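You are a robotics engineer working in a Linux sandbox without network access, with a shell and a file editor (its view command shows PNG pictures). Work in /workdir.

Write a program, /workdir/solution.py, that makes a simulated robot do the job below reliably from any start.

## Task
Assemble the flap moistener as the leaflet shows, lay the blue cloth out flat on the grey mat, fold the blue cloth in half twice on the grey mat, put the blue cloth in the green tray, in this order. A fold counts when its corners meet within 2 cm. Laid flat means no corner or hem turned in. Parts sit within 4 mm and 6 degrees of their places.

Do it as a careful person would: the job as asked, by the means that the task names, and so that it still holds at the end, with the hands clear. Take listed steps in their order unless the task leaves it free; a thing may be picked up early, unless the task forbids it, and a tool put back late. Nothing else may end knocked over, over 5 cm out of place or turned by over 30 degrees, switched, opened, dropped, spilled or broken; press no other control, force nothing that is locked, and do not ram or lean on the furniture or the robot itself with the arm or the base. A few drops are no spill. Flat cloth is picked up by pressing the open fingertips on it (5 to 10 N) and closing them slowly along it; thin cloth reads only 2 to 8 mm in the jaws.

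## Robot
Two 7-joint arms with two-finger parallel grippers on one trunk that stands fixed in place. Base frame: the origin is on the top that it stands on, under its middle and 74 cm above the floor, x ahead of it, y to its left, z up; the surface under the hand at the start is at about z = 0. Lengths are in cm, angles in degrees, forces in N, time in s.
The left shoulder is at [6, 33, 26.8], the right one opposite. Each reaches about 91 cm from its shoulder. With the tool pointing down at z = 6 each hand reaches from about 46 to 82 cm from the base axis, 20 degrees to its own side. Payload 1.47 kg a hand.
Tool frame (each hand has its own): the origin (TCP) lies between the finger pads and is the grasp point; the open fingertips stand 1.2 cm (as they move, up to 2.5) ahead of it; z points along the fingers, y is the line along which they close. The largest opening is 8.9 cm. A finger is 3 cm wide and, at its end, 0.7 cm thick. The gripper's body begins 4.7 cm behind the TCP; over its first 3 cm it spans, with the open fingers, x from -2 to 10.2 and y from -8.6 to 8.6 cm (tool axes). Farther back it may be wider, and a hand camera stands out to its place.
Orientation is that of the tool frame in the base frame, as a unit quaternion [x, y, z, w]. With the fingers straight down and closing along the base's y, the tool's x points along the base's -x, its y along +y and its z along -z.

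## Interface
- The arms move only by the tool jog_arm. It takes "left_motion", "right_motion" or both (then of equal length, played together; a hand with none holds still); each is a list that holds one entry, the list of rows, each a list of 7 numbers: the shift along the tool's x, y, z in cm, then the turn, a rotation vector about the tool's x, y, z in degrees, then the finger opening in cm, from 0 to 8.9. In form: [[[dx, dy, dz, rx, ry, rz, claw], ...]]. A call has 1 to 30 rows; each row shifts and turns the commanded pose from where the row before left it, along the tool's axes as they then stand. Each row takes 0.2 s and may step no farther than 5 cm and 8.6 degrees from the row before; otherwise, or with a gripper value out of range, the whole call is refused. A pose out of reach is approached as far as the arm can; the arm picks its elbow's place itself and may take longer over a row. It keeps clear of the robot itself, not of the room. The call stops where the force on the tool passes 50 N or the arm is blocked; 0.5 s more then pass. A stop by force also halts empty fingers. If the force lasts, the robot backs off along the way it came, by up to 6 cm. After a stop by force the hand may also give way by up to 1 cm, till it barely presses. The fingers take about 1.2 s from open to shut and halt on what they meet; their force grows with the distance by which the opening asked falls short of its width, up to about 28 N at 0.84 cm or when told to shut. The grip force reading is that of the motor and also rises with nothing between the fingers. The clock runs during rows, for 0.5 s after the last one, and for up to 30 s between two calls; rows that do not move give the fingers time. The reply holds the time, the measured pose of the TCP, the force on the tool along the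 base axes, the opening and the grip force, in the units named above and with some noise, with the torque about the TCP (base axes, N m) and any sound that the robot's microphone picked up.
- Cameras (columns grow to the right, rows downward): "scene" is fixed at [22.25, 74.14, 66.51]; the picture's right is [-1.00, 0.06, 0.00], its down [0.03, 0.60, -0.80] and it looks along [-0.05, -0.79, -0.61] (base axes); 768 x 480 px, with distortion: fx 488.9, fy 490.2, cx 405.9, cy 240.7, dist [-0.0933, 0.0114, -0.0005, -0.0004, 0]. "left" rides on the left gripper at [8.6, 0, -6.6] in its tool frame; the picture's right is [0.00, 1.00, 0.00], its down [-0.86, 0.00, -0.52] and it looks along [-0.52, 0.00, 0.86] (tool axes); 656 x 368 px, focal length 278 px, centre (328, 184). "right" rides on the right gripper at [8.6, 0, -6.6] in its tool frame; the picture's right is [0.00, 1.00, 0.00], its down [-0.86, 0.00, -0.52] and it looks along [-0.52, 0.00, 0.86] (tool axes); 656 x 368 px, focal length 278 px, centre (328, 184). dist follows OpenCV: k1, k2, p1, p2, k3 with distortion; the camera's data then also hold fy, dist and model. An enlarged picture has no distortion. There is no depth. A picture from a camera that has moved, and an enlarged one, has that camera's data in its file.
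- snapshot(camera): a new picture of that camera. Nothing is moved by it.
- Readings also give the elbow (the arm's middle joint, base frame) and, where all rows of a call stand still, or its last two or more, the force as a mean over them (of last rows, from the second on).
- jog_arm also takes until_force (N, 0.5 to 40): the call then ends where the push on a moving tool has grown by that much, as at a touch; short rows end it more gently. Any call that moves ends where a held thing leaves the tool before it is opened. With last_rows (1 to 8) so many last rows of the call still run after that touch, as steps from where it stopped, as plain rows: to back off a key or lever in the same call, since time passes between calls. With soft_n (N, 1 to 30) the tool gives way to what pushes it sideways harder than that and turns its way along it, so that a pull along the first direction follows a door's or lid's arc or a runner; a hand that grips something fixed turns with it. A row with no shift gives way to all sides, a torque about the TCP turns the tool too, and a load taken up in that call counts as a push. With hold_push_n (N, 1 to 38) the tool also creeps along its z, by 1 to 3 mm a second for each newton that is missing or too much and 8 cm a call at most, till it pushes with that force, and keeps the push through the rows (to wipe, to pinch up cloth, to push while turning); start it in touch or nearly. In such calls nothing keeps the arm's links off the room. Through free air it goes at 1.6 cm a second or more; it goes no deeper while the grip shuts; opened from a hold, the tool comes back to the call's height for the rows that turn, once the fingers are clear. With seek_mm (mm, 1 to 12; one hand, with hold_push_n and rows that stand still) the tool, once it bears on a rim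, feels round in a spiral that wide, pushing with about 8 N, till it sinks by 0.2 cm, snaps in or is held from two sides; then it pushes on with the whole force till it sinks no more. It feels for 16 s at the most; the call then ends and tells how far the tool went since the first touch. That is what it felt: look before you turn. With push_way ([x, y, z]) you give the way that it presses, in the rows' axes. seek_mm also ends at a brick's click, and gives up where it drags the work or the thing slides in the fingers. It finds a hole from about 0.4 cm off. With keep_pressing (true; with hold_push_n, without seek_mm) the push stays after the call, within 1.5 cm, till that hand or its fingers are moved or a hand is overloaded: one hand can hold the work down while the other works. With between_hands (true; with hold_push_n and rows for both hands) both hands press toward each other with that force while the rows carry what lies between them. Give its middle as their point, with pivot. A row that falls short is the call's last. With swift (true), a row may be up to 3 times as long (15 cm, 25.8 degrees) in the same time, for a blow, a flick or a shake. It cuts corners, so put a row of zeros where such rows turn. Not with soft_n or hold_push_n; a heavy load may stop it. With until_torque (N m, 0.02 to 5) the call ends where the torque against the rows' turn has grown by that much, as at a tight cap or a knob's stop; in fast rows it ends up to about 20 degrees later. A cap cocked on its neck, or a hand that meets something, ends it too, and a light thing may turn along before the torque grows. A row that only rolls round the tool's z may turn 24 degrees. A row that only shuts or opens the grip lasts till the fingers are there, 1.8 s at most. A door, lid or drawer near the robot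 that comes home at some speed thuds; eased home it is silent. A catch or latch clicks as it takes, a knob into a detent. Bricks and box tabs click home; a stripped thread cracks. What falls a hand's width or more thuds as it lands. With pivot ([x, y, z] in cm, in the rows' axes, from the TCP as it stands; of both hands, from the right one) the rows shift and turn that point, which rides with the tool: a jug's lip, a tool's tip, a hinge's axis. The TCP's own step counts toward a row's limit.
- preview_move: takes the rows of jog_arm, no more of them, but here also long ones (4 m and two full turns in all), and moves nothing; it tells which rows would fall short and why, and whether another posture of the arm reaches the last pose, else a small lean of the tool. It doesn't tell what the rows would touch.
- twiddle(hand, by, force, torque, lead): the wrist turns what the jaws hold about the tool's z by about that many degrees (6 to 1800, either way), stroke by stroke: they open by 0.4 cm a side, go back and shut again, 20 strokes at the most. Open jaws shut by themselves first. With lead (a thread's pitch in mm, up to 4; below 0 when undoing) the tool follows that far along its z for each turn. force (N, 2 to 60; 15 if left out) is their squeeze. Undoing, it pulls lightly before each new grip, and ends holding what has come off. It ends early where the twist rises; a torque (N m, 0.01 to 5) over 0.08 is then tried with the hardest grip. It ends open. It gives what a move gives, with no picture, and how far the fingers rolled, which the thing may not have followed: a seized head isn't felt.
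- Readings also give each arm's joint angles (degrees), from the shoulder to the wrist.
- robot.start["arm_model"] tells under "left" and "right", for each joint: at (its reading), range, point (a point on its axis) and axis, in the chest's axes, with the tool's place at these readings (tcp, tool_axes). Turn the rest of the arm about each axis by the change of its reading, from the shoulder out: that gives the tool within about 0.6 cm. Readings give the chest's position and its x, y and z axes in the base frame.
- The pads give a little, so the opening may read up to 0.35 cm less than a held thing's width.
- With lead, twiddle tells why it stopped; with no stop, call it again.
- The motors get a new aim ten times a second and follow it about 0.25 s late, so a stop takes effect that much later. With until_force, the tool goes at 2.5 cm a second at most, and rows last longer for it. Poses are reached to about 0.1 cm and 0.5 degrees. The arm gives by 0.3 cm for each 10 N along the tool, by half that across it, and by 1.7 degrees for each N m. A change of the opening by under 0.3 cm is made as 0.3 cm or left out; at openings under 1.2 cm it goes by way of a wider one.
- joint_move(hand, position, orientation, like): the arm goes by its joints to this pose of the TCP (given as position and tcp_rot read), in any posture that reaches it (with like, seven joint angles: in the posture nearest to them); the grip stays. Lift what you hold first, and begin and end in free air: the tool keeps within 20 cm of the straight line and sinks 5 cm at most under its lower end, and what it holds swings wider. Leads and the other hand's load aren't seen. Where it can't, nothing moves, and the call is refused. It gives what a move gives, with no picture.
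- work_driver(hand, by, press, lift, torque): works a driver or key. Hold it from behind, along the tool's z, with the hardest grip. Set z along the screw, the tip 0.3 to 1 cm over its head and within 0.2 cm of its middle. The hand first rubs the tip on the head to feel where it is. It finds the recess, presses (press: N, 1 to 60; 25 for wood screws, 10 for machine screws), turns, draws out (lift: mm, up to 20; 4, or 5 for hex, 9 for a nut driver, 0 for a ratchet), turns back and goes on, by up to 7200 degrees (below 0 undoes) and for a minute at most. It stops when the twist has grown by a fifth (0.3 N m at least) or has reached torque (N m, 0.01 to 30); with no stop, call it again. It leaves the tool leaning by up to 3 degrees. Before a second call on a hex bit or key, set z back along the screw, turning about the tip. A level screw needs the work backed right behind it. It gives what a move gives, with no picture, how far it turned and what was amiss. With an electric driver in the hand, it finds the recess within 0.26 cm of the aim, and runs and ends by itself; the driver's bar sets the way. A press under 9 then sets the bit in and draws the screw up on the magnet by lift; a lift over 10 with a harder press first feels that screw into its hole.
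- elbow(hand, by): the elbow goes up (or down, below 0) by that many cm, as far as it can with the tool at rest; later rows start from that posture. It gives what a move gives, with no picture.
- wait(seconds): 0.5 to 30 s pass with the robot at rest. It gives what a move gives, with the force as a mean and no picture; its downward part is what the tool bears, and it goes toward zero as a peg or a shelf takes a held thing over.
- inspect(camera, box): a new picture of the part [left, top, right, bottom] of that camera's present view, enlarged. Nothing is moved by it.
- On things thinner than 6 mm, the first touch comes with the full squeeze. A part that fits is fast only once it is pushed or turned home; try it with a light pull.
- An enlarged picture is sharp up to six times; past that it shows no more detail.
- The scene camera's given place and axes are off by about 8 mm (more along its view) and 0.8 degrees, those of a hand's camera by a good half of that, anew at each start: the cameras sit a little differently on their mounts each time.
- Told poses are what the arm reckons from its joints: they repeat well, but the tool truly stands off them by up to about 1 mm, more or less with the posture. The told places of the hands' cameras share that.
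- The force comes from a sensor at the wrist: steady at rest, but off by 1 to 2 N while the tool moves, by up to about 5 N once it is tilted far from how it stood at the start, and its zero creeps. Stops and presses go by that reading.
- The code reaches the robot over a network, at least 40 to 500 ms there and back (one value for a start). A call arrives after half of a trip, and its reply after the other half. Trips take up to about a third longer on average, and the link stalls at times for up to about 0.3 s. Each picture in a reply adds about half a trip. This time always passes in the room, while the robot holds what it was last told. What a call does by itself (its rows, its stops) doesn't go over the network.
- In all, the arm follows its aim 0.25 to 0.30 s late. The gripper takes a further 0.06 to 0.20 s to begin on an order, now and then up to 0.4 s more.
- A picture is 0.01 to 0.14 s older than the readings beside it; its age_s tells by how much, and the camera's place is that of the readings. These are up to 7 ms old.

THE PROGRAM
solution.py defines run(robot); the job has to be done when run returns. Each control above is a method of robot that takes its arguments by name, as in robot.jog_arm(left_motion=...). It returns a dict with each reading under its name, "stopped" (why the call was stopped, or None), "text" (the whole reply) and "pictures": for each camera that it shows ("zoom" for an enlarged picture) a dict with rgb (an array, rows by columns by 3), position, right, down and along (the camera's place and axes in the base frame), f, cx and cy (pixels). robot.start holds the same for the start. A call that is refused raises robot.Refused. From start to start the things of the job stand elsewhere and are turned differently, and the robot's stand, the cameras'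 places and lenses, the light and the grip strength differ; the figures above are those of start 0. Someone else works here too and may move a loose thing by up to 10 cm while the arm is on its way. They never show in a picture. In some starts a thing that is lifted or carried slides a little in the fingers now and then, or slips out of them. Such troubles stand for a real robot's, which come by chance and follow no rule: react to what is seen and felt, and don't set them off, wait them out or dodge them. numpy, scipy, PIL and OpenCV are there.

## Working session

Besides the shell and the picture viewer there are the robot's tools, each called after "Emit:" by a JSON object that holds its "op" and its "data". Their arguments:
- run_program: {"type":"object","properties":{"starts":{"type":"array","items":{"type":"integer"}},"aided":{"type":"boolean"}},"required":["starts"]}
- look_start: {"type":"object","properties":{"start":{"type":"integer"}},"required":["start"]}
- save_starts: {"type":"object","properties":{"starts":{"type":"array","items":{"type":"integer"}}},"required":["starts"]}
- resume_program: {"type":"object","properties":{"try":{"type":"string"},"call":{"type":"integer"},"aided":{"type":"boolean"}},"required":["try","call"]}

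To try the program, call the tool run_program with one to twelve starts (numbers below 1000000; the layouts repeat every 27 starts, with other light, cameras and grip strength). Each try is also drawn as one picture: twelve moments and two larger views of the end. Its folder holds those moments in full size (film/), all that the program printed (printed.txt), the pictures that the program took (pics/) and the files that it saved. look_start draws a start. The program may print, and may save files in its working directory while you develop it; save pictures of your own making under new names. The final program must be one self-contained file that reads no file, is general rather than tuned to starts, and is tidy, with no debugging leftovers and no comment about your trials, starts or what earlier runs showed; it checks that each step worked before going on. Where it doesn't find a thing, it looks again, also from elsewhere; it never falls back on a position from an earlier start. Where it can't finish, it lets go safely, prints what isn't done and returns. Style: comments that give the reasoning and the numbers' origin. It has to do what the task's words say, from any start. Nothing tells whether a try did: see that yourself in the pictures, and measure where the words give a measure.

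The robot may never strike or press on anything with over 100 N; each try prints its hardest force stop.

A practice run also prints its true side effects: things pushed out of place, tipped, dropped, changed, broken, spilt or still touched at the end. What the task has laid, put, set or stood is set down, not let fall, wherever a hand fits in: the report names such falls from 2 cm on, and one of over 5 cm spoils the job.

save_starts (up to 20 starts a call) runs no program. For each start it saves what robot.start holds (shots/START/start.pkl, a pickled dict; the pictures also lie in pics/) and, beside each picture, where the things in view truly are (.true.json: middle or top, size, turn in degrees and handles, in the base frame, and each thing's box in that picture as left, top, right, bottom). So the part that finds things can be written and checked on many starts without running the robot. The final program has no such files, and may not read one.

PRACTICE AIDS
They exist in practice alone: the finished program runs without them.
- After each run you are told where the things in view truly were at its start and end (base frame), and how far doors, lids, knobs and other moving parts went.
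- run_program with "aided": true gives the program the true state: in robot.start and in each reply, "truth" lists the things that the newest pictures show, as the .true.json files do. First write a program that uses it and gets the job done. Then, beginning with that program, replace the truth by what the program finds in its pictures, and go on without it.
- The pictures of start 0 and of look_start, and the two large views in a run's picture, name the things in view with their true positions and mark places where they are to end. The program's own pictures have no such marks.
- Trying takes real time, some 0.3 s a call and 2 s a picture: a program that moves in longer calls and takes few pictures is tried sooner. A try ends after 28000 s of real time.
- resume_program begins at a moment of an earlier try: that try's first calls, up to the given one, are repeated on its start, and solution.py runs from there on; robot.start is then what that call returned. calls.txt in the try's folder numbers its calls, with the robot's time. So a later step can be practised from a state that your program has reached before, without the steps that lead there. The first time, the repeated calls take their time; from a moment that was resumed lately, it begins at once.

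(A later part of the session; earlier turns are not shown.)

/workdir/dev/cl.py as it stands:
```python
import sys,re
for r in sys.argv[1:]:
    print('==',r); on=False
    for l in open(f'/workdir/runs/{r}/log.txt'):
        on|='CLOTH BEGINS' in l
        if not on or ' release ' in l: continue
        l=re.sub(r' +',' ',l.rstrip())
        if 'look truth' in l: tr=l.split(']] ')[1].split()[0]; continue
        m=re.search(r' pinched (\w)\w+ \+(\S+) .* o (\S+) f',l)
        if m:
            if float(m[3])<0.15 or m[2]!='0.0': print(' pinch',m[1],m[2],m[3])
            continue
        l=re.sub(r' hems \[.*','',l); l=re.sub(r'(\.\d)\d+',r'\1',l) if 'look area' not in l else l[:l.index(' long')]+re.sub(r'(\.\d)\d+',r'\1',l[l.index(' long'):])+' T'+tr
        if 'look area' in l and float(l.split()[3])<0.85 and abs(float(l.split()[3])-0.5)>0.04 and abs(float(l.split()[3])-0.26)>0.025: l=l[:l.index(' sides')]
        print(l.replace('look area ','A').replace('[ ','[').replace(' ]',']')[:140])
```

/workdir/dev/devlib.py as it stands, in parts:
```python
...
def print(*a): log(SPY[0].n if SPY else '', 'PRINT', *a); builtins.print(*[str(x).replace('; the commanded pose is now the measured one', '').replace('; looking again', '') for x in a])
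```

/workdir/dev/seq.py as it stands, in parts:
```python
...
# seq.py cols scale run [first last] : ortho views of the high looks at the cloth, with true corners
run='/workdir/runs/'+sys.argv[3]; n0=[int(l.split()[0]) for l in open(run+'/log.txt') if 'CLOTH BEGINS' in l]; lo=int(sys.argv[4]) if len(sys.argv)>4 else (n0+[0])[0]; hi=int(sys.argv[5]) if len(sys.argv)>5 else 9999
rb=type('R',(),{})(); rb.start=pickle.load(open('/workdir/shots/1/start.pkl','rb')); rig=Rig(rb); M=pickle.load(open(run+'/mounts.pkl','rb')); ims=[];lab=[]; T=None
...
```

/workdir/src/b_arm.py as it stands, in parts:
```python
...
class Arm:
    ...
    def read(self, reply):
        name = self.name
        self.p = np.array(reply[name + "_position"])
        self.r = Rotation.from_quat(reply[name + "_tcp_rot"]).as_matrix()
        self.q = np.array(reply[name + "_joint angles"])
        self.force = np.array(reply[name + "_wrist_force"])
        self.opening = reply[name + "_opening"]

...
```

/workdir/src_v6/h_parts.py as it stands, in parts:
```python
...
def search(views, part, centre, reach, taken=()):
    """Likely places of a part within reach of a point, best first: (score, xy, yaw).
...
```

```bash
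cd /workdir/dev; python3 - <<'EOF'
import re
s=open('cl.py').read()
s=s.replace("        m=re.search(","        if 'still_there True' in l or 'left_behind' in l and ' 0.00' in l or ' stretch ' in l and 0: continue\n        l=re.sub(r'(stretch \\S+) .*',r'\\1',l); l=re.sub(r'stroke \\[.*\\] \\S+ (\\w)\\w+',r's\\1',l); l=re.sub(r'spread (\\d+).0 (\\w)\\w+ (\\w)\\w+.*',r'spread\\1\\2\\3',l); l=l.replace('; looking again','').replace('PRINT cloth: ','!').replace('array','')\n        m=re.search(",1)
s=s.replace("print(l.replace('look area ','A').replace('[ ','[').replace(' ]',']')[:140])","l=l.replace('look area ','A').replace('[ ','[').replace(' ]',']')[:130]; print(('\\n'+l) if ' A' in l[:6] and l[0].isdigit() else ' | '+re.sub(r'^\\d+ ','',l).strip(),end='')")
s=s.replace("print(' pinch',m[1],m[2],m[3])","print(' | p',m[1],m[2],m[3],end='')").replace("print('==',r)","print('\\n==',r)")
open('cl.py','w').write(s)
EOF
python3 cl.py 058_start1 058_start15 058_start19 058_start21 | sed 's/ sides / /; s/ over / o/; s/ long / L/; s/carried/c/; s/folds /f/' | cut -c1-220
```

```text
== 058_start1
 | CLOTH BEGINS 220.5
149 A0.21 L20 | trail
161 A0.56 L37 | stretch 32.3 | spread34FT
177 A0.39 L35 | p l 0.0 0.00 | p l 0.6 0.00 | p l 1.2 0.09 | !the cloth does not come taut
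215 A0.21 L21 | trail
228 A0.64 L37 | stretch 33.3 | spread34FT
245 A0.49 L35 [29.6 29.2 19.2 18.9] cut [2.2 1.0 3.5 -0.0] o1.0 T0.48 | p l 0.0 0.12 | p l 0.6 0.21 | p r 0.0 0.00 | p r 0.6 0.24 | !the cloth does not come taut
276 A0.44 L38 | p r 0.0 0.00 | p r 0.6 0.00 | p r 1.2 0.27 | stretch 36.9 | spread34FT
300 A0.41 L39 | trail
313 A0.38 L38 | stretch 34.3 | spread34FT
329 A0.47 L39 [23.2 40.9 18.8 10.4] cut [-0.7 0.9 1.3 0.3] o19.8 T0.49 | p l 0.0 0.00 | p l 0.6 0.39 | stretch 21.3 | spread24FT
351 A0.79 L38 | stretch 23.7 | spread24FT
371 A0.82 L38 | stretch 24.4 | spread24FT
389 A0.94 L40 [27.6 27.6 27.3 28.2] cut [0.7 1.3 0.7 2.1] o9.8 T0.93 | sT | sT | sT | sT
417 A0.97 L41 [28.2 28.0 27.4 28.5] cut [0.6 0.8 0.6 1.1] o14.2 T0.96 | sT
427 A0.97 L41 [28.1 28.0 27.5 28.6] cut [0.6 0.9 0.6 0.7] o14.2 T0.97 | sF | plan_next -1.5 | bring [44.7 18.3] -> [30.2 15.0]
437 A0.99 L42 [28.7 28.2 27.9 28.2] cut [0.6 1.0 0.7 0.4] o0.3 T0.97 | sT | sT
453 A0.99 L42 [28.6 28.7 27.8 28.2] cut [0.4 1.6 0.7 0.4] o0.4 T0.98 | sT
463 A0.99 L42 [28.7 28.7 27.7 28.3] cut [0.5 1.5 0.6 0.5] o0.3 T0.98 | sT
471 A0.99 L42 [28.7 28.5 27.8 28.3] cut [0.5 1.6 0.6 0.5] o0.3 T0.98 | !the right arm cannot reach its aim
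486 A1.00 L41 [28.8 28.6 27.9 28.3] cut [0.5 1.6 0.6 0.5] o0.4 T0.97 | sT
495 A0.99 L41 [28.7 28.5 27.9 28.3] cut [0.5 1.5 0.6 0.5] o0.4 T0.97 | sT
504 A1.00 L41 [28.8 28.5 27.8 28.3] cut [0.5 1.5 0.5 0.5] o0.4 T0.97 | sT
513 A0.99 L42 [28.8 28.5 27.9 28.3] cut [0.5 1.5 0.6 0.4] o0.4 T0.98 | !the cloth does not come taut
538 A0.46 L38 [17.8 21.0 43.4 14.6] cut [2.0 0.6 3.3 2.7] o0.9 T0.46 | stretch 37.4 | spread34FT
554 A0.43 L39 | stretch 23.1 | spread24FT
570 A0.84 L39 | stretch 26.7 | spread24FT
587 A0.96 L40 [27.3 27.8 28.0 28.7] cut [1.8 1.1 0.5 0.4] o8.1 T0.94 | sT | sF
597 A0.98 L40 [27.7 28.5 28.4 28.0] cut [0.3 1.1 0.7 0.5] o4.7 T0.96 | sF | plan_next -0.8 | bring [34.9 17.8] -> [30.2 15.0]
607 A1.00 L40 [28.3 28.1 28.3 28.7] cut [0.2 0.3 1.1 0.5] o-0.3 T0.97 | sT
615 A1.00 L41 [28.3 28.2 28.5 28.7] cut [0.4 0.3 0.6 0.5] o-0.1 T0.98 | plan_next -0.2 | p r 0.0 0.03 | p r 0.6 0.24 | fold toward 180 lean [([-19., -19.]), ([18., -1.])] | PRINT Giving up: the cloth is not folded in the
== 058_start15
 | CLOTH BEGINS 216.7
138 A0.25 L24 [16.4 22.2 10.3 14.1] cut [-0.0 3.7 1.1 0.5] o-7.2 T0.24 | trail
151 A0.40 L35 | stretch 32.6 | spread34FT
167 A0.48 L35 [24.3 36.8 21.2 6.9] cut [-1.5 0.3 2.1 0.2] o13.5 T0.48 | stretch 20.5 | spread24FT
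185 A0.70 L34 | stretch 24.6 | spread24FT
202 A0.96 L40 [28.8 26.6 28.3 28.9] cut [2.3 0.2 2.1 0.8] o3.9 T0.94 | stretch 23.6 | spread24TT
219 A0.97 L40 [28.2 28.4 28.6 28.6] cut [1.5 0.3 3.2 0.4] o6.3 T0.95 | sT | sT
235 A0.99 L40 [28.4 28.3 28.6 28.7] cut [0.6 0.3 2.1 0.5] o6.7 T0.98 | sT
248 A0.96 L40 [28.3 26.9 28. 29.0] cut [0.7 0.3 1.4 0.7] o9.6 T0.96 | sT
257 A0.99 L40 [28.3 27.5 28.6 28.9] cut [0.8 0.1 1.7 0.6] o10.0 T0.97 | p l 0.0 0.00 | p l 0.6 0.28 | stretch 24.1 | spread24TT
280 A0.99 L40 [28.9 28.6 28.3 28.3] cut [1.0 0.5 2.1 0.7] o6.2 T0.97 | sF | sT | sT
296 A1.01 L40 [28.7 28.6 28.6 28.7] cut [1.0 0.5 2.0 0.6] o6.5 T0.99 | sT | sT
317 A1.00 L40 [28.7 28.6 28.6 28.6] cut [0.5 0.4 2.1 0.6] o6.3 T0.99 | sT
325 A1.00 L40 [28.6 28.7 28.5 28.5] cut [0.5 0.5 2.0 0.6] o6.4 T0.99 | spread24TF | spread24TF | stretch 22.8 | spread24TT
343 A0.91 L39 [25.8 28.9 25.5 28.4] cut [1.3 0.4 1.2 0.4] o2.8 T0.91 | stretch 22.9 | !stopped in row 19 (right hand): the held thing left the tool; the commanded pose is now the measured one
366 A0.50 L34 [18.5 30.2 19.7 27.0] cut [2.2 2.8 0.1 6.4] o5.4 T0.49 | stretch 31.8 | spread34FT
382 A0.45 L33 | stretch 25.3 | spread24FT
400 A0.62 L34 | trail
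413 A0.44 L34 | stretch 34.4 | spread34FT
429 A0.45 L37 | stretch 23.1 | spread24FT
446 A0.82 L38 | stretch 25.7 | spread24FT
463 A0.97 L40 [28.2 27.2 28.1 28.3] cut [0.3 0.8 0.9 0.9] o2.9 T0.95 | sT | sT | sT
485 A0.98 L39 [28.5 26.9 28.2 28.9] cut [0.5 0.5 0.1 0.9] o5.9 T0.96 | sT
495 A0.98 L40 [28.5 26.9 28.3 29.0] cut [0.5 0.6 0.0 0.8] o6.0 T0.96 | plan_next -1.5 | bring [37.0 23.1] -> [30.1 15.1]
514 A0.99 L41 [28.4 27.4 28.3 29.1] cut [0.3 0.9 0.3 0.8] o-0.5 T0.97 | plan_next -1.5 | bring [30.1 15.5] -> [32.1 15.1]
523 A0.99 L40 [27.0 28.1 29.1 28.7] cut [0.6 0.1 0.8 0.5] o4.4 T0.97 | plan_next 0.4 | fold toward 171 lean [([-3., -34.]), ([18., -1.])]
548 A0.52 L34 [14.4 28.9 14.4 29.4] cut [1.0 0.8 -0.3 1.9] o-1.9 T0.52 | ## f1 c 0 ways [171] misfit 1.0 D 2.2 (xy 1.7) 3.2 (xy 3.2) | sT | sT
570 A0.51 L34 [14.1 28.6 14.9 28.9] cut [0.2 0.9 0.0 2.3] o-1.3 T0.52 | ## f1 c 0 ways [160] misfit 0.8 D 2.0 (xy 1.6) 3.4 (xy 3.4) | plan_next -1.5 | bring [23.3 14.0] -> [32.1 11.1]
578 A0.51 L33 [29.1 14.0 28.7 14.7] cut [2.1 0.5 0.8 -0.1] o-0.7 T0.52 | ## f1 c 0 ways [180] misfit 0.8 D 1.8 (xy 1.3) 3.3 (xy 3.3) | plan_next 1.4 | p r 0.0 0.00 | p r 0.6 0.20 | !the left arm cannot reach its aim
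610 A0.26 L21 [14.4 15.6 14.5 13.8] cut [0.8 0.3 1.4 0.2] o-0.5 T0.26 | ## f2 c 0 ways [-179, -83] misfit 1.4 D 19.4 xy 19.3 | sT
629 A0.27 L21 [13.6 15.3 14.5 16.0] cut [0.3 0.2 1.1 1.1] o3.2 T0.27 | ## f2 c 0 ways [179, -96] misfit 1.8 D 20.1 xy 20.1 | plan_next -1.5 | bring [29.0 0.7] -> [34.1 5.1] | PRINT Giving up: the cloth is not folded in t
== 058_start19
 | CLOTH BEGINS 176.5
124 A0.21 L22 | trail
135 A0.65 L39 | stretch 34.5 | spread34FT
153 A0.60 L37 | stretch 22.7 | spread24FT
169 A0.92 L39 [24.4 28.5 28.1 28.3] cut [-0.1 0.8 0.0 1.4] o10.7 T0.91 | stretch 25.3 | spread24TT
186 A0.98 L40 [28.3 28.6 28.1 28.1] cut [2.3 0.5 1.0 1.6] o9.0 T0.96 | sT | sT | sT
208 A1.00 L40 [28.4 28.5 28.3 28.4] cut [0.7 0.4 0.5 0.2] o9.0 T0.98 | plan_next -0.3 | bring [39.9 22.5] -> [30.2 15.0]
218 A1.01 L41 [28.9 28.7 28.5 28.3] cut [0.4 0.6 0.3 0.8] o-0.4 T0.99 | plan_next 0.1 | p l 0.0 0.00 | p l 0.6 0.22 | fold toward 90 lean [([19., -19.]), ([-0., -0.])]
238 A0.49 L32 [28.8 14.2 28.0 13.8] cut [0.3 0.3 0.2 0.7] o-1.1 T0.5 | ## f1 c 0 ways [90] misfit 0.5 D 1.6 (xy 1.2) 0.3 (xy 0.2) | sT | sF
248 A0.50 L32 [28.8 14.3 28.0 14.0] cut [0.4 0.4 0.2 0.8] o-1.2 T0.5 | ## f1 c 0 ways [86] misfit 0.5 D 1.1 (xy 1.1) 0.2 (xy 0.1) | plan_next -1.5 | bring [29.7 22.1] -> [30.2 19.0]
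258 A0.50 L32 [14.1 28.7 14.2 28.1] cut [0.8 0.4 0.4 0.2] o0.3 T0.5 | ## f1 c 0 ways [135] misfit 0.3 D 1.1 (xy 1.1) 0.2 (xy 0.2) | plan_next 1.0 | fold toward -136 lean [([32., -14.]), ([32., 17.])]
277 A0.25 L21 [14.4 13.4 14.4 14.7] cut [1.1 0.5 0.1 0.2] o-3.0 T0.26 | ## f2 c 0 ways [134, -136] misfit 0.7 D 1.6 xy 1.4 | sT
288 A0.25 L21 [14.4 13.8 14.4 14.7] cut [0.7 0.8 0.1 0.2] o-2.8 T0.27 | ## f2 c 0 ways [133, -140] misfit 0.5 D 1.8 xy 1.5 | plan_next 1.6 | carry
304 A0.31 L25 | ## f2 c 1 ways [1, 89] misfit 10.0 D 21.1 xy 20.9 | trail (12s)
318 A0.42 L30 | trail
329 A0.49 L37 [11.7 14.7 32.2 38.0] cut [0.9 1.3 -0.0 7.1] o3.7 T0.48 | stretch 35.1 | spread34FT
345 A0.49 L36 [11.9 15.9 25.2 39.8] cut [2.0 1.3 -0.0 2.0] o0.5 T0.49 | p l 0.0 0.07 | p l 0.6 0.29 | stretch 21.8 | spread24FT
367 A0.43 L33 | stretch 22.2 | spread24FT
384 A0.63 L33 | stretch 23.6 | spread24FT
401 A0.70 L36 | stretch 27.3 | spread24FT
419 A0.69 L38 | p r 0.0 0.14 | p r 0.6 0.22 | stretch 24.8 | spread24FT
439 A0.91 L38 [28.9 26.4 28.1 25.4] cut [0.4 0.8 0.8 0.1] o7.3 T0.91 | stretch 25.9 | spread24TT
456 A0.96 L41 [28.9 26.5 27.7 28.5] cut [0.6 0.9 0.2 0.7] o9.8 T0.95 | stretch 26.6 | spread24TT
478 A0.97 L40 [27. 28.2 28.5 28.5] cut [0.4 1.1 0.5 0.9] o9.7 T0.97 | sT | sT
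499 A0.21 L17 | trail
513 A0.26 L20 [16.8 14.1 15.9 13.3] cut [2.7 -0.2 0.9 2.2] o4.7 T0.27 | trail (3s)
524 A0.49 L30 [14.3 26.7 18.5 29.1] cut [2.9 2.9 1.4 6.2] o5.1 T0.48 | trail
535 A0.35 L27 | trail
546 A0.23 L24 | trail
557 A0.43 L28 | trail (5s)
570 A0.44 L36 | stretch 32.4 | spread34FT | PRINT Giving up: the cloth is not folded in the tray. | PRINT Not done: lay the cloth flat, fold it and put it in the tray.
== 058_start21
 | CLOTH BEGINS 401.2
190 A0.21 L23 | trail
202 A0.72 L41 | stretch 36.9 | spread34FT
219 A0.61 L38 | stretch 25.2 | spread24FT
235 A0.97 L41 [28.7 27.4 27.6 28.7] cut [0.2 1.1 1.2 0.2] o8.6 T0.97 | sT | sT
251 A0.97 L40 [28.6 27.2 27.8 28.6] cut [0.2 0.8 0.6 0.2] o8.7 T0.98 | plan_next -0.3 | bring [39.2 21.0] -> [30.2 19.0]
260 A1.00 L41 [28.2 28.4 28.1 28.6] cut [0.2 0.7 0.2 0.0] o-0.1 T1.0 | plan_next 0.0 | fold toward -177 lean [([-19., -19.]), ([16., 16.])]
275 A0.52 L32 [28.6 13.7 28.6 15.2] cut [0.7 0.4 -0.0 -0.0] o-3.0 T0.52 | ## f1 c 0 ways [-177] misfit 1.1 D 2.7 (xy 2.7) 1.4 (xy 0.5) | sF | sT
285 A0.52 L32 [28.9 13.9 28.4 15.1] cut [0.8 0.2 -0.0 -0.2] o-3.0 T0.52 | ## f1 c 0 ways [-179] misfit 0.9 D 2.8 (xy 2.8) 1.1 (xy 0.7) | plan_next -1.5 | bring [22.6 18.3] -> [28.2 15.0]
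295 A0.52 L32 [28.5 14.0 28.3 15.2] cut [0.7 0.2 -0.0 -0.0] o-4.7 T0.52 | ## f1 c 0 ways [180] misfit 1.0 D 2.8 (xy 2.8) 1.1 (xy 0.7) | plan_next 0.3 | fold toward -89 lean [([33., 16.]), ([32., -14.])]
315 A0.27 L21 [15.3 14.9 13.8 15.2] cut [0.8 1.3 0.3 0.2] o-4.0 T0.27 | ## f2 c 0 ways [-180, -89] misfit 1.1 D 13.0 xy 13.0 | sT
323 A0.27 L21 [15. 13.8 15.1 15.3] cut [0.9 0.4 0.2 0.9] o-4.1 T0.27 | ## f2 c 0 ways [-179, -91] misfit 1.2 D 13.1 xy 13.1 | plan_next -1.5 | bring [27.8 7.9] -> [28.2 9.0]
334 A0.27 L21 [15.0 13.7 14.8 15.4] cut [1.0 0.3 0.2 0.9] o-5.2 T0.27 | ## f2 c 0 ways [180, -91] misfit 1.3 D 12.0 xy 12.0 | plan_next 0.8 | carry
353 A0.53 L28 [9.6 28.1 27.5 27.2] cut [-0. 2.9 0.3 6.4] o47.5 T0.53 | ## f2 c 1 ways [177, -94] misfit 13.9 D 26.3 xy 26.3 | spread24FF | spread24FF | trail
365 A0.40 L37 | p l 0.0 0.00 | p l 0.6 0.11 | p l 1.2 0.45 | !stopped in row 8 (right hand): the held thing left the tool; the commanded pose is now the measured one
392 A0.40 L34 | stretch 33.6 | spread34FT
408 A0.45 L36 | !the cloth does not come taut
431 A0.56 L37 | stretch 34.0 | spread34FT
447 A0.53 L37 [23.5 4.3 28.6 44.9] cut [3.7 0. -2.6 4.9] o4.0 T0.53 | stretch 26.5 | spread24FT
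467 A0.96 L39 [27.3 26.8 28.3 28.8] cut [0.8 0.8 -0.1 2.1] o9.6 T0.94 | stretch 24.7 | spread24TT
483 A0.99 L41 [28.3 28.5 28.3 27.8] cut [0.7 0.7 1.4 0.3] o9.1 T0.98 | sT | sT | sT
506 A0.99 L41 [28.4 28.6 28.4 27.7] cut [0.4 0.4 0.6 0.2] o9.2 T0.99 | plan_next 0.0 | bring [40.1 22.2] -> [30.2 19.0]
514 A1.01 L41 [28.3 28.8 28.5 28.3] cut [0.4 0.4 0.8 0.4] o-0.2 T0.99 | plan_next -0.1 | fold toward -180 lean [([-19., -19.]), ([6., 25.])]
530 A0.51 L32 [14.3 28.9 14.1 28.6] cut [0.6 0.1 0.2 0.6] o-4.1 T0.5 | ## f1 c 0 ways [-180] misfit 0.6 D 1.9 (xy 1.6) 1.0 (xy 0.9) | sT | sF
542 A0.51 L32 [14.5 28.9 14.3 28.5] cut [0.6 0.2 0.4 0.6] o-4.1 T0.5 | ## f1 c 0 ways [-179] misfit 0.6 D 1.9 (xy 1.6) 1.1 (xy 1.0) | plan_next -1.5 | bring [22.7 19.0] -> [28.2 15.0]
550 A0.51 L32 [14.5 28.8 14.1 28.5] cut [0.5 0.2 0.2 0.6] o-4.6 T0.5 | ## f1 c 0 ways [180] misfit 0.4 D 1.8 (xy 1.5) 1.0 (xy 0.9) | plan_next 1.2 | !the left arm cannot reach its aim
579 A0.26 L21 [14.7 14.5 14.3 14.4] cut [0.4 0.8 0.3 0.3] o-4.9 T0.26 | ## f2 c 0 ways [179, -91] misfit 0.6 D 2.4 xy 2.2 | sT
587 A0.26 L21 [14.7 14.5 14.3 14.4] cut [0.4 0.7 0.4 0.3] o-4.8 T0.26 | ## f2 c 0 ways [179, -91] misfit 0.5 D 1.9 xy 1.8 | plan_next 1.0 | carry
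603 A0.24 L18 [14.4 12.7 13.7 17.4] cut [1.9 0.3 1.7 2.1] o46.4 T0.25 | ## f2 c 1 ways [177, -93] misfit 3.2 D 11.0 xy 11.0 | p r 0.0 0.00 | p r 0.6 0.25 | trail
620 A0.31 L30 | trail
631 A0.35 L26 | trail | PRINT Giving up: the cloth is not folded in the tray. | PRINT Not done: lay the cloth flat, fold it and put it in the tray.
```

```bash
cd /workdir/dev; cat crop.py | head -30; grep -n "left_behind\|carry\|pinched right" ../runs/058_start{13,19,21}/log.txt | awk -F: '{print $1" "$3}' | sed 's#../runs/058_##; s#/log.txt##' | grep -B2 carry | cut -c1-110; sed -n '393,406p' ../runs/058_start13/spy.txt | cut -c1-170
```

```text
from tops import *
# crop.py cols scale run:n ... : ortho close-ups with raised contrast
rb=type('R',(),{})(); rb.start=pickle.load(open('/workdir/shots/1/start.pkl','rb')); rig=Rig(rb); ims=[];lab=[]; H=float(os.environ.get('H',11))
for a in sys.argv[3:]:
    run,ns=a.split(':'); run='/workdir/runs/'+run; M=pickle.load(open(run+'/mounts.pkl','rb')); T=None
    for d in pics(run):
        for t in d['truth'] or []:
            if t['name']=='blue cloth': T=t
        h=d['tag']
        if h in HANDS and str(d['n']) in ns.split(','):
            rig.take(d['read']); rig.arms[h].mount[:]=M[h]; v=View(d['pic'],rig.arms[h],[]); c=np.array(T['centre'][:2])
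            if os.environ.get('RAW'): im=np.ascontiguousarray(v.rgb[...,::-1]); P=lambda k:v.project(np.array(k)).astype(int).tolist()
            else:
                ch=Chart(c,H,H/180); im=np.nan_to_num(np.dstack([ch.lay(v,np.float32(v.rgb[...,k]),0.8) for k in (2,1,0)])); P=lambda k:((v.on_level(v.project(np.array(k)),0.8)[:2]-c+H)/ch.step).astype(int).tolist()
            g=v.rgb[navy(v)>0.8][:,::-1].mean(0); im=np.ascontiguousarray(np.clip((im-g)*2+140,0,255).astype(np.uint8))
            for i,k in enumerate(T['own_corners']): cv2.circle(im,P(k),3,(0,0,255),1); cv2.putText(im,str(i),(P(k)[0]+5,P(k)[1]),0,0.4,(0,255,255),1)
            ims.append(im); lab.append('%s %d'%(run.split('start')[1],d['n']))
mont(ims,int(sys.argv[1]),'/workdir/view/a.png',float(sys.argv[2]),lab)
start13 398 pinched right +0.0 [24.3   3.59  0.35] o 0.40 f [ 0.2 -0.9  5.6] 
start13 399 left_behind right 0.00 
start13 404 carry  
--
start19 295 pinched right +0.0 [18.51 14.04  0.4 ] o 0.40 f [-1.4  0.2  7.3] 
start19 296 left_behind right 0.00 
start19 302 carry  
--
start21 343 pinched right +0.0 [24.    4.36  0.16] o 0.36 f [-1.4 -1.8  6.6] 
start21 344 left_behind right 0.00 
start21 349 carry  
--
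start21 595 pinched right +0.0 [24.56  4.63  0.35] o 0.39 f [-1.3 -1.2  8. ] 
start21 596 left_behind right 0.00 
start21 601 carry  
393 1542 930.6 jog_arm {} L9 p[45.94, 33.17, 35.74] f[0.0, -0.2, -0.1] o8.87 q[16, -15, -14, 111, -3, 84, 3] stops so far: 1
394 1545 934.3 jog_arm {} R14 p[21.97, 1.22, 10.73] f[-0.2, -0.5, 0.5] o6.48 q[41, -6, 23, 145, 3, 41, 106] stops so far: 1
395 1546 935.9 jog_arm {} R3 p[21.84, 0.97, 4.56] f[-0.3, -0.3, 0.2] o6.48 q[40, 1, 24, 152, -5, 21, 114] stops so far: 1
396 1550 938.5 jog_arm {'until_force': 3} R11 p[21.9, 1.03, 2.29] f[0.1, 0.1, 1.2] o6.48 q[41, 6, 22, 152, -12, 17, 119] stops so far: 1 stopped in row 9 (right hand): th
397 1551  snapshot {'camera': 'right'}
398 1572 944.6 jog_arm {'hold_push_n': 8} R21 p[24.01, 3.29, 2.77] f[0.2, -0.9, 5.6] o0.4 q[43, 9, 17, 149, -23, 13, 127] stops so far: 1
399 1573  inspect {'camera': 'right', 'box': [35, 7, 656, 355]}
400 1591 948.4 jog_arm {} R12 p[30.92, 10.22, 21.87] f[0.0, -0.3, 0.1] o0.36 q[37, 6, 24, 110, -2, 63, 106] stops so far: 1
401 1611 952.4 jog_arm {} R15 p[41.74, -38.36, 22.94] f[0.1, 0.2, 0.3] o0.36 q[4, -21, -11, 137, -5, 63, 41] stops so far: 1
402 1629 957.2 jog_arm {} R20 p[29.82, -50.18, 3.4] f[-1.0, 2.2, 6.4] o0.4 q[-7, -8, -31, 164, -11, 23, 17] stops so far: 1
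403 1640 959.8 jog_arm {} R1 p[29.83, -50.14, 3.5] f[0.0, -0.4, 0.5] o3.01 q[-7, -9, -30, 164, -12, 23, 18] stops so far: 1
404 1644 960.8 jog_arm {} R1 p[29.88, -50.22, 7.2] f[-0.1, -0.3, 0.3] o3.01 q[-10, -18, -28, 163, -16, 34, 20] stops so far: 1
405 1647 963.5 jog_arm {} R8 p[29.85, -43.17, 36.31] f[0.3, -0.5, 0.5] o8.87 q[-6, -64, -5, 147, -14, 74, 20] stops so far: 1
406 1648  inspect {'camera': 'right', 'box': [139, 42, 511, 250]}
```

```bash
cd /workdir/dev; RAW=1 python3 crop.py 3 0.62 058_start13:390,399,406 058_start19:288,296,304 058_start21:587,596,603
```

```text
(no output)
```

View /workdir/view/a.png

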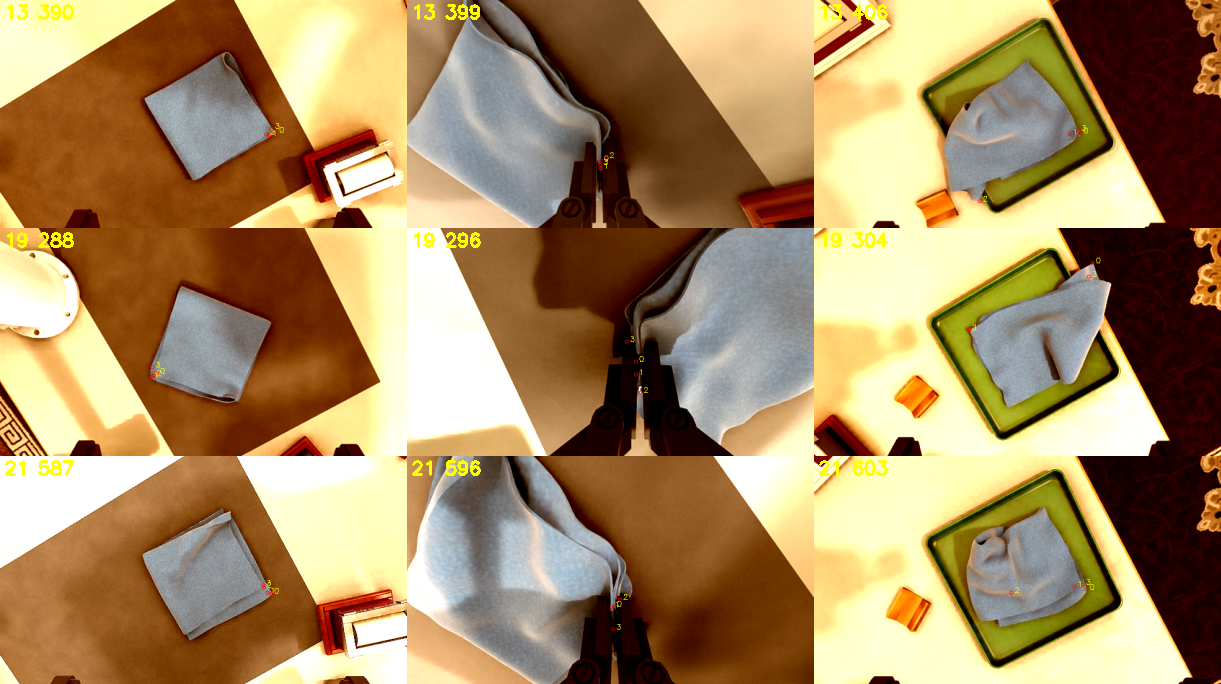

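```bash
cd /workdir/dev; cat truth.py | head -12; python3 truth.py 058_start13 389 407; python3 truth.py 058_start19 287 305;  python3 truth.py 058_start21 586 604; python3 truth.py 058_start21 294 316; python3 truth.py 058_start13 361 382; python3 truth.py 058_start19 257 278
```

```text
from tops import *
run='/workdir/runs/'+sys.argv[1]; lo,hi=map(int,sys.argv[2:4]); K=None
for d in pics(run):
    for t in d['truth'] or []:
        if t['name']=='blue cloth' and lo<=d['n']<=hi and t['own_corners']!=K: K=t['own_corners']; print(d['n'],K,t['lies_open'],t['top_z'])
390 [[21.2, 0.0, 0.7], [21.2, 1.0, 0.4], [21.6, 1.3, 0.1], [22.1, 0.4, 1.4]] 0.25 2.0
397 [[21.2, 0.0, 0.8], [21.2, 1.0, 0.4], [21.6, 1.3, 0.1], [22.0, 0.4, 1.5]] 0.25 2.0
399 [[24.7, 2.8, 1.5], [23.8, 3.8, 0.9], [23.8, 3.4, 0.1], [25.0, 2.4, 2.3]] 0.23 2.4
406 [[28.1, -52.6, 1.4], [28.7, -51.2, 1.0], [26.6, -34.3, 1.4], [28.7, -52.4, 2.4]] 0.3 7.8
288 [[15.8, 14.0, 0.3], [14.8, 13.9, 1.1], [15.2, 14.0, 0.7], [15.6, 15.2, 0.1]] 0.27 2.3
294 [[15.8, 14.0, 0.3], [14.9, 14.0, 1.1], [15.2, 14.1, 0.8], [15.6, 15.2, 0.1]] 0.26 2.4
296 [[18.4, 14.0, 0.4], [18.2, 14.0, 1.4], [18.2, 14.0, 2.6], [18.0, 15.3, 0.1]] 0.24 2.6
304 [[32.9, -60.1, -0.4], [33.3, -39.2, 1.0], [33.2, -39.2, 2.4], [31.5, -58.9, -1.2]] 0.32 4.2
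587 [[21.6, 1.2, 0.1], [21.9, 1.6, 0.1], [22.9, 1.8, 0.3], [23.3, 1.8, 0.8]] 0.26 2.9
594 [[21.6, 1.2, 0.1], [21.9, 1.6, 0.1], [22.9, 1.8, 0.2], [23.2, 1.8, 0.8]] 0.26 2.9
596 [[24.8, 4.2, 0.4], [24.8, 4.4, 0.3], [24.8, 3.7, 0.1], [24.9, 3.7, 2.6]] 0.24 2.7
603 [[21.6, -49.8, 0.9], [22.8, -48.6, 0.5], [26.7, -40.1, 0.8], [22.6, -49.5, 2.1]] 0.25 8.2
295 [[23.4, 29.8, 0.1], [20.7, 29.0, 0.1], [21.4, 1.3, 1.0], [22.0, 1.7, 0.2]] 0.52 1.5
304 [[23.4, 29.9, 0.1], [20.7, 29.0, 0.1], [21.4, 1.3, 1.0], [22.0, 1.7, 0.2]] 0.52 1.5
306 [[23.7, 29.9, 0.1], [20.8, 29.1, 0.1], [21.4, 1.3, 1.1], [22.0, 1.7, 0.2]] 0.51 1.5
308 [[24.2, 29.8, 0.1], [22.9, 27.3, 0.6], [21.1, 1.5, 0.8], [22.0, 1.7, 0.2]] 0.49 1.6
315 [[27.9, 12.1, 0.6], [22.1, 1.8, 1.4], [20.9, 1.2, 0.4], [21.9, 1.7, 0.1]] 0.27 3.4
362 [[21.0, 28.7, 1.4], [21.4, 1.2, 1.0], [21.7, 1.5, 0.1], [21.8, 28.8, 0.1]] 0.5 1.5
370 [[20.9, 28.7, 1.3], [21.4, 1.2, 1.0], [21.7, 1.5, 0.1], [21.7, 28.9, 0.1]] 0.5 1.5
372 [[21.0, 28.8, 1.3], [21.7, 1.3, 1.1], [21.9, 1.5, 0.2], [21.7, 28.9, 0.1]] 0.5 1.4
374 [[23.0, 27.0, 2.0], [21.6, 1.4, 1.2], [21.8, 1.6, 0.2], [23.7, 27.6, 0.2]] 0.47 2.0
381 [[21.4, 0.3, 0.9], [21.4, 1.3, 0.6], [21.8, 1.5, 0.1], [23.1, 1.5, 1.5]] 0.26 2.1
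258 [[16.6, 13.9, 1.9], [35.5, 33.7, 0.9], [35.7, 33.8, 0.8], [16.4, 15.0, 1.7]] 0.5 2.5
264 [[16.6, 13.9, 1.8], [35.5, 33.7, 1.0], [35.7, 33.7, 0.8], [16.4, 15.0, 1.7]] 0.5 2.5
266 [[16.7, 14.2, 2.1], [35.6, 30.4, 1.2], [35.8, 30.3, 0.7], [16.4, 15.0, 1.7]] 0.49 2.4
268 [[16.9, 14.0, 2.0], [35.6, 30.4, 1.2], [35.8, 30.3, 0.7], [16.7, 14.8, 1.7]] 0.47 2.4
277 [[16.3, 13.8, 0.9], [15.9, 13.8, 1.8], [16.3, 13.7, 1.3], [16.0, 15.1, 0.8]] 0.26 2.2
```

```bash
cd /workdir/dev; for r in 041 042 043 044 045 046 047; do d=$(ls -d ../runs/${r}_*); echo "$r: $(tail -1 $d/solution.py | cut -c1-100) || $(tail -3 $d/solution.py | head -2 | tr '\n' ' ' | cut -c1-120) $(grep '##' $d/log.txt | cut -c1-40 | tr '\n' ' ')"; done; cat exp21.py | head -40; cat go.sh; grep -n "def start_job" -A16 expcommon.py
```

```text
041: run = guarded(run) || def start_job(robot):     JOB.append(_sj(robot)); return JOB[0]    ## fold1 near [1.7  1.7  0.97 0.97] 0(   ## fold2 D 4.4 xy 4.4 [[46.4, -3.6, 0.   ## stroked D 4.5 xy 4.5 [[46.5, -3.6,    ## tray D 11.3 xy 11.3 [[32.5, -50.5,  
042: run = guarded(run) || def start_job(robot):     JOB.append(_sj(robot)); return JOB[0]    ## fold1 near [0.22 1.57 1.57 0.22] 0(   ## fold2 D 18.9 xy 18.9 [[49.8, 0.1, 1   ## stroked D 19.0 xy 19.0 [[49.9, 0.1,   ## tray D 22.1 xy 21.3 [[27.7, -41.7,  
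043: run = guarded(run) ||         peek(rig, arm, 'o %.2f' % arm.opening)     rig.move(arm, arm.aim_p + 5 * UP + at(way(135), 0), step=1); peek(rig 
044: run = guarded(run) ||         peek(rig, arm, 'o %.2f' % arm.opening)     rig.move(arm, arm.aim_p + 5 * UP + at(way(135), 0), step=1); peek(rig 
045: run = guarded(run) ||         peek(rig, arm, 'o %.2f' % arm.opening)     rig.move(arm, arm.aim_p + 5 * UP + at(way(135), 0), step=1); peek(rig 
046: run = guarded(run) ||     onward = to_tray(job, outline, a, b, tray, V); outline = job.look(20, 30, 1.1); report('tray')     c = max(outline.q   ## tray D 2.8 xy 2.6 [[29.4, -40.7, 1.   ## stroked D 1.9 xy 1.0 [[29.3, -40.5, 
047: run = guarded(run) ||     onward = to_tray(job, outline, a, b, tray, V); outline = job.look(20, 30, 1.1); report('tray')     c = max(outline.q   ## stroked D 1.6 xy 0.8 [[48.9, -2.3,    ## tray D 2.3 xy 1.8 [[27.6, -51.3, 1.   ## stroked D 2.8 xy 2.2 [[27.6, -51.7, 
def run(robot):
    robot = Spy(robot); rig = Rig(robot)
    mat, views = survey(rig)
    pickle.dump({h: rig.arms[h].mount for h in HANDS}, open('mounts.pkl', 'wb'))
    rig.obstacles['tray'] = patch(views, greenness, 0.12, 1.1, 200)
    job = Assembly(rig, mat, views)
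    b = patch(views, navy, 0.9, 3.3, 70); rig.obstacles['cloth'] = b; log('cloth', b.centre, b.half)
    job.hunt_base(); foot = job.foot
    opts = []
    for wall, aside, L in itertools.product(range(0, 360, 90), (0, 25, -25), (12, 15, 18)):
        end = foot.p[:2] + L * way(foot.yaw + wall + aside)
        if end[0] > 15: opts.append((min(job.lane(end), 2) + L / 30, wall, end))
    sc, wall, end = max(opts, key=lambda o: o[0]); log('slide', foot.p, end, sc)
    job.slide(foot.yaw + wall, 3.3 if wall % 180 == 0 else 1.9, end); job.hunt_base()
    job.add(job.well)
    builtins.print('built')
#!/bin/bash
# go.sh exp.py 'overrides'
cd /workdir; echo -e "$2" > /tmp/over.py; dev/build.sh dev/clothlog.py dev/state.py dev/fl.py dev/$1 /tmp/over.py dev/tail.py
```

```bash
cd /workdir/dev; tail -c 4200 ../runs/047_start13/solution.py | head -80 | cut -c1-230; grep '##' ../runs/047_start13/log.txt | cut -c1-110; cat fl.py | head -30 | cut -c1-200
```

```text
   if V.get('s1'):
        quad = outline.quad()
        for c in sorted(quad, key=lambda c: -c @ a)[:2]: job.stroke(c, unit(unit(edge - c) - a), V['s1'])
        outline = job.look(26, 36, 0.4); report('stroked', edge, -a)
    fold(job, outline, b, V['p2'], V['t2'], V['z2'], V['b2'], V['br2'], -a if V['hem'] else None); outline = job.look(16, 28, 0.7); report('fold2')
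    if V.get('s2'):
        c = max(outline.quad(), key=lambda c: c @ (a + b)); job.stroke(c, -unit(a + b), V['s2']); outline = job.look(16, 28, 0.7); report('stroked')
    if V.get('p3'):
        tray = job.rig.obstacles.pop('tray'); job.planner.known.clear()
        to_tray(job, outline, a, b, tray, V); job.look(20, 30, 1.1); report('tray')
def to_tray(job, outline, a, b, tray, V):
    quad, best = outline.quad(), (-3, None); middle = quad.mean(axis=0)
    out = {'K': a + b, 'M': -a - b, 'E1': -b, 'E4': b, 'E3': a}[V['hold']]; n = 2 if V['hold'][0] == 'E' else 1
    corner = quad[np.argsort(-quad @ out)[:n]].mean(axis=0); grip = Grip(corner + a * V.get('o3', 0), unit(middle - corner), V['p3']); half = dist(middle, corner); hang = 2 * half - V['p3'][1]
    for arm, toward, side in itertools.product(job.arms, range(45 * (n == 1), 360, 90), grip.sides):
        onward = way(heading(tray.axes[:, 0]) + toward); end = tray.centre[:2] + onward * (half - V['p3'][1] - 1); turned = side + heading(onward) - heading(-grip.inward)
        take = [*grip.spots(side), Spot(grip.xy + grip.inward * 1, 5, side), Spot(grip.xy + grip.inward * hang * 0.6, hang + 4, side)]
        lay = [Spot(end - onward * back, z, turned, 0, onward * V['t3'] * t) for back, z, t in ((hang + 1, hang + 5, 0), (hang + 0.5, hang + 0.5, 0), (0.55 * hang, 0.7 * hang, 0.4), (2, 5, 0.9), (0, V['z3'], 1))]
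        plans = [job.planner.plan([{arm: spot} for spot in spots], best[0]) for spots in (take, lay)]
        if min(plans[0][0], plans[1][0]) > best[0]: best = (min(plans[0][0], plans[1][0]), plans[0][1], plans[1][1], arm, onward)
    if best[1] is None: raise Trouble('no plan 3')
    _, take, lay, arm, onward = best
    job.pinch({arm: grip}, take, outline); job.lead(take[2:], 2.0)
    load = np.array([(x, 0, z, 2.0) for x in (-6, 0, 6) for z in (hang / 2, hang + 1)])
    job.rig.travel(arm, *lay[0][arm], load=load); job.lead(lay[1:], 1.5); job.release([arm]); job.centre = tray.centre[:2]
    return onward
SC = {}
def peek(job, tag, arm=None):
    robot = job.rig.robot; arm = arm or job.arms[0]
    if not SC: SC.update(robot._r.snapshot(camera='scene')['pictures']['scene'])
    d = at(arm.tips(), max(arm.tips()[2] - 1, 1.5)) - SC['position']; u = SC['cx'] + SC['f'] * (d @ SC['right']) / (d @ SC['along']); v = SC['cy'] + SC['f'] * (d @ SC['down']) / (d @ SC['along'])
    r = robot.inspect(camera='scene', box=[int(u - 48), int(v - 30), int(u + 48), int(v + 30)]); im = r['pictures']['zoom']['rgb']
    im = cv2.resize((255 * (im[..., ::-1] / 255.) ** 0.6).astype(np.uint8), (384, 240), interpolation=cv2.INTER_AREA); cv2.putText(im, tag, (4, 18), 0, 0.6, (0, 255, 255), 2)
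    PEEKS.append(im); n = 4; rows = [np.hstack((PEEKS + [im * 0] * n)[i:i + n]) for i in range(0, len(PEEKS), n)]; cv2.imwrite('peek.png', np.vstack(rows))
PEEKS = []
_jog = Rig.jog
JOB = []
def _pj(s, paths, **o):
    r = _jog(s, paths, **o); a = [x for x in paths if x.busy or x.tips()[2] < 5]
    if V.get('peek') and JOB and a and a[0].tips()[2] < 6 and 'until_force' not in o: peek(JOB[0], '%d %s z%.1f' % (SPY[0].n, a[0].name[0], a[0].tips()[2]), a[0])
    return r
Rig.jog = _pj
_sj = start_job
def start_job(robot):
    JOB.append(_sj(robot)); return JOB[0]
def run(robot):
    job = start_job(robot); log(V); outline = job.look(16, 28, 0.7); a, b = way(0), way(-90)
    if V.get('s2'):
        c = max(outline.quad(), key=lambda c: c @ (a + b)); job.stroke(c, -unit(a + b), V['s2']); outline = job.look(16, 28, 0.7); report('stroked')
    tray = job.rig.obstacles.pop('tray'); job.planner.known.clear()
    onward = to_tray(job, outline, a, b, tray, V); outline = job.look(20, 30, 1.1); report('tray')
    c = max(outline.quad(), key=lambda c: c @ onward); job.stroke(c, -onward, 7.5); job.look(20, 30, 1.1); report('stroked')
run = guarded(run)
  ## stroked D 1.6 xy 0.8 [[48.9, -2.3, 0.7], [48.6, -1.6, 1.6], [49.0, -2.0, 0.1], [49.3, -1.8, 0.2]]
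  ## tray D 2.3 xy 1.8 [[27.6, -51.3, 1.4], [28.0, -51.8, 2.4], [28.6, -50.1, 0.9], [28.8, -50.7, 0.5]]
  ## stroked D 2.8 xy 2.2 [[27.6, -51.7, 1.6], [28.4, -52.2, 2.3], [28.4, -50.0, 0.6], [28.6, -50.3, 0.5]]
def K(): return np.array(SPY[0].T['blue cloth']['own_corners'])
def report(tag, folds):
    k = K(); D = np.linalg.norm(k[:, None] - k[None], axis=2); X = np.linalg.norm(k[:, None, :2] - k[None, :, :2], axis=2)
    if folds == 2: log('  ##', tag, 'D %.1f xy %.1f' % (D.max(), X.max()), k.tolist())
    else:
        ps = min((((0, 1), (2, 3)), ((0, 3), (1, 2))), key=lambda ps: D[ps[0]] + D[ps[1]]); log('  ##', tag, 'D', *['%.1f (xy %.1f)' % (D[p], X[p]) for p in ps], k.tolist())
def start_job(robot):
    robot, rig, mat = resumed(robot)
    t = rig.obstacles['tray']; t.__class__ = Tray
    return Folder(rig, mat, np.mean(robot.T['blue cloth']['own_corners'], axis=0))
```

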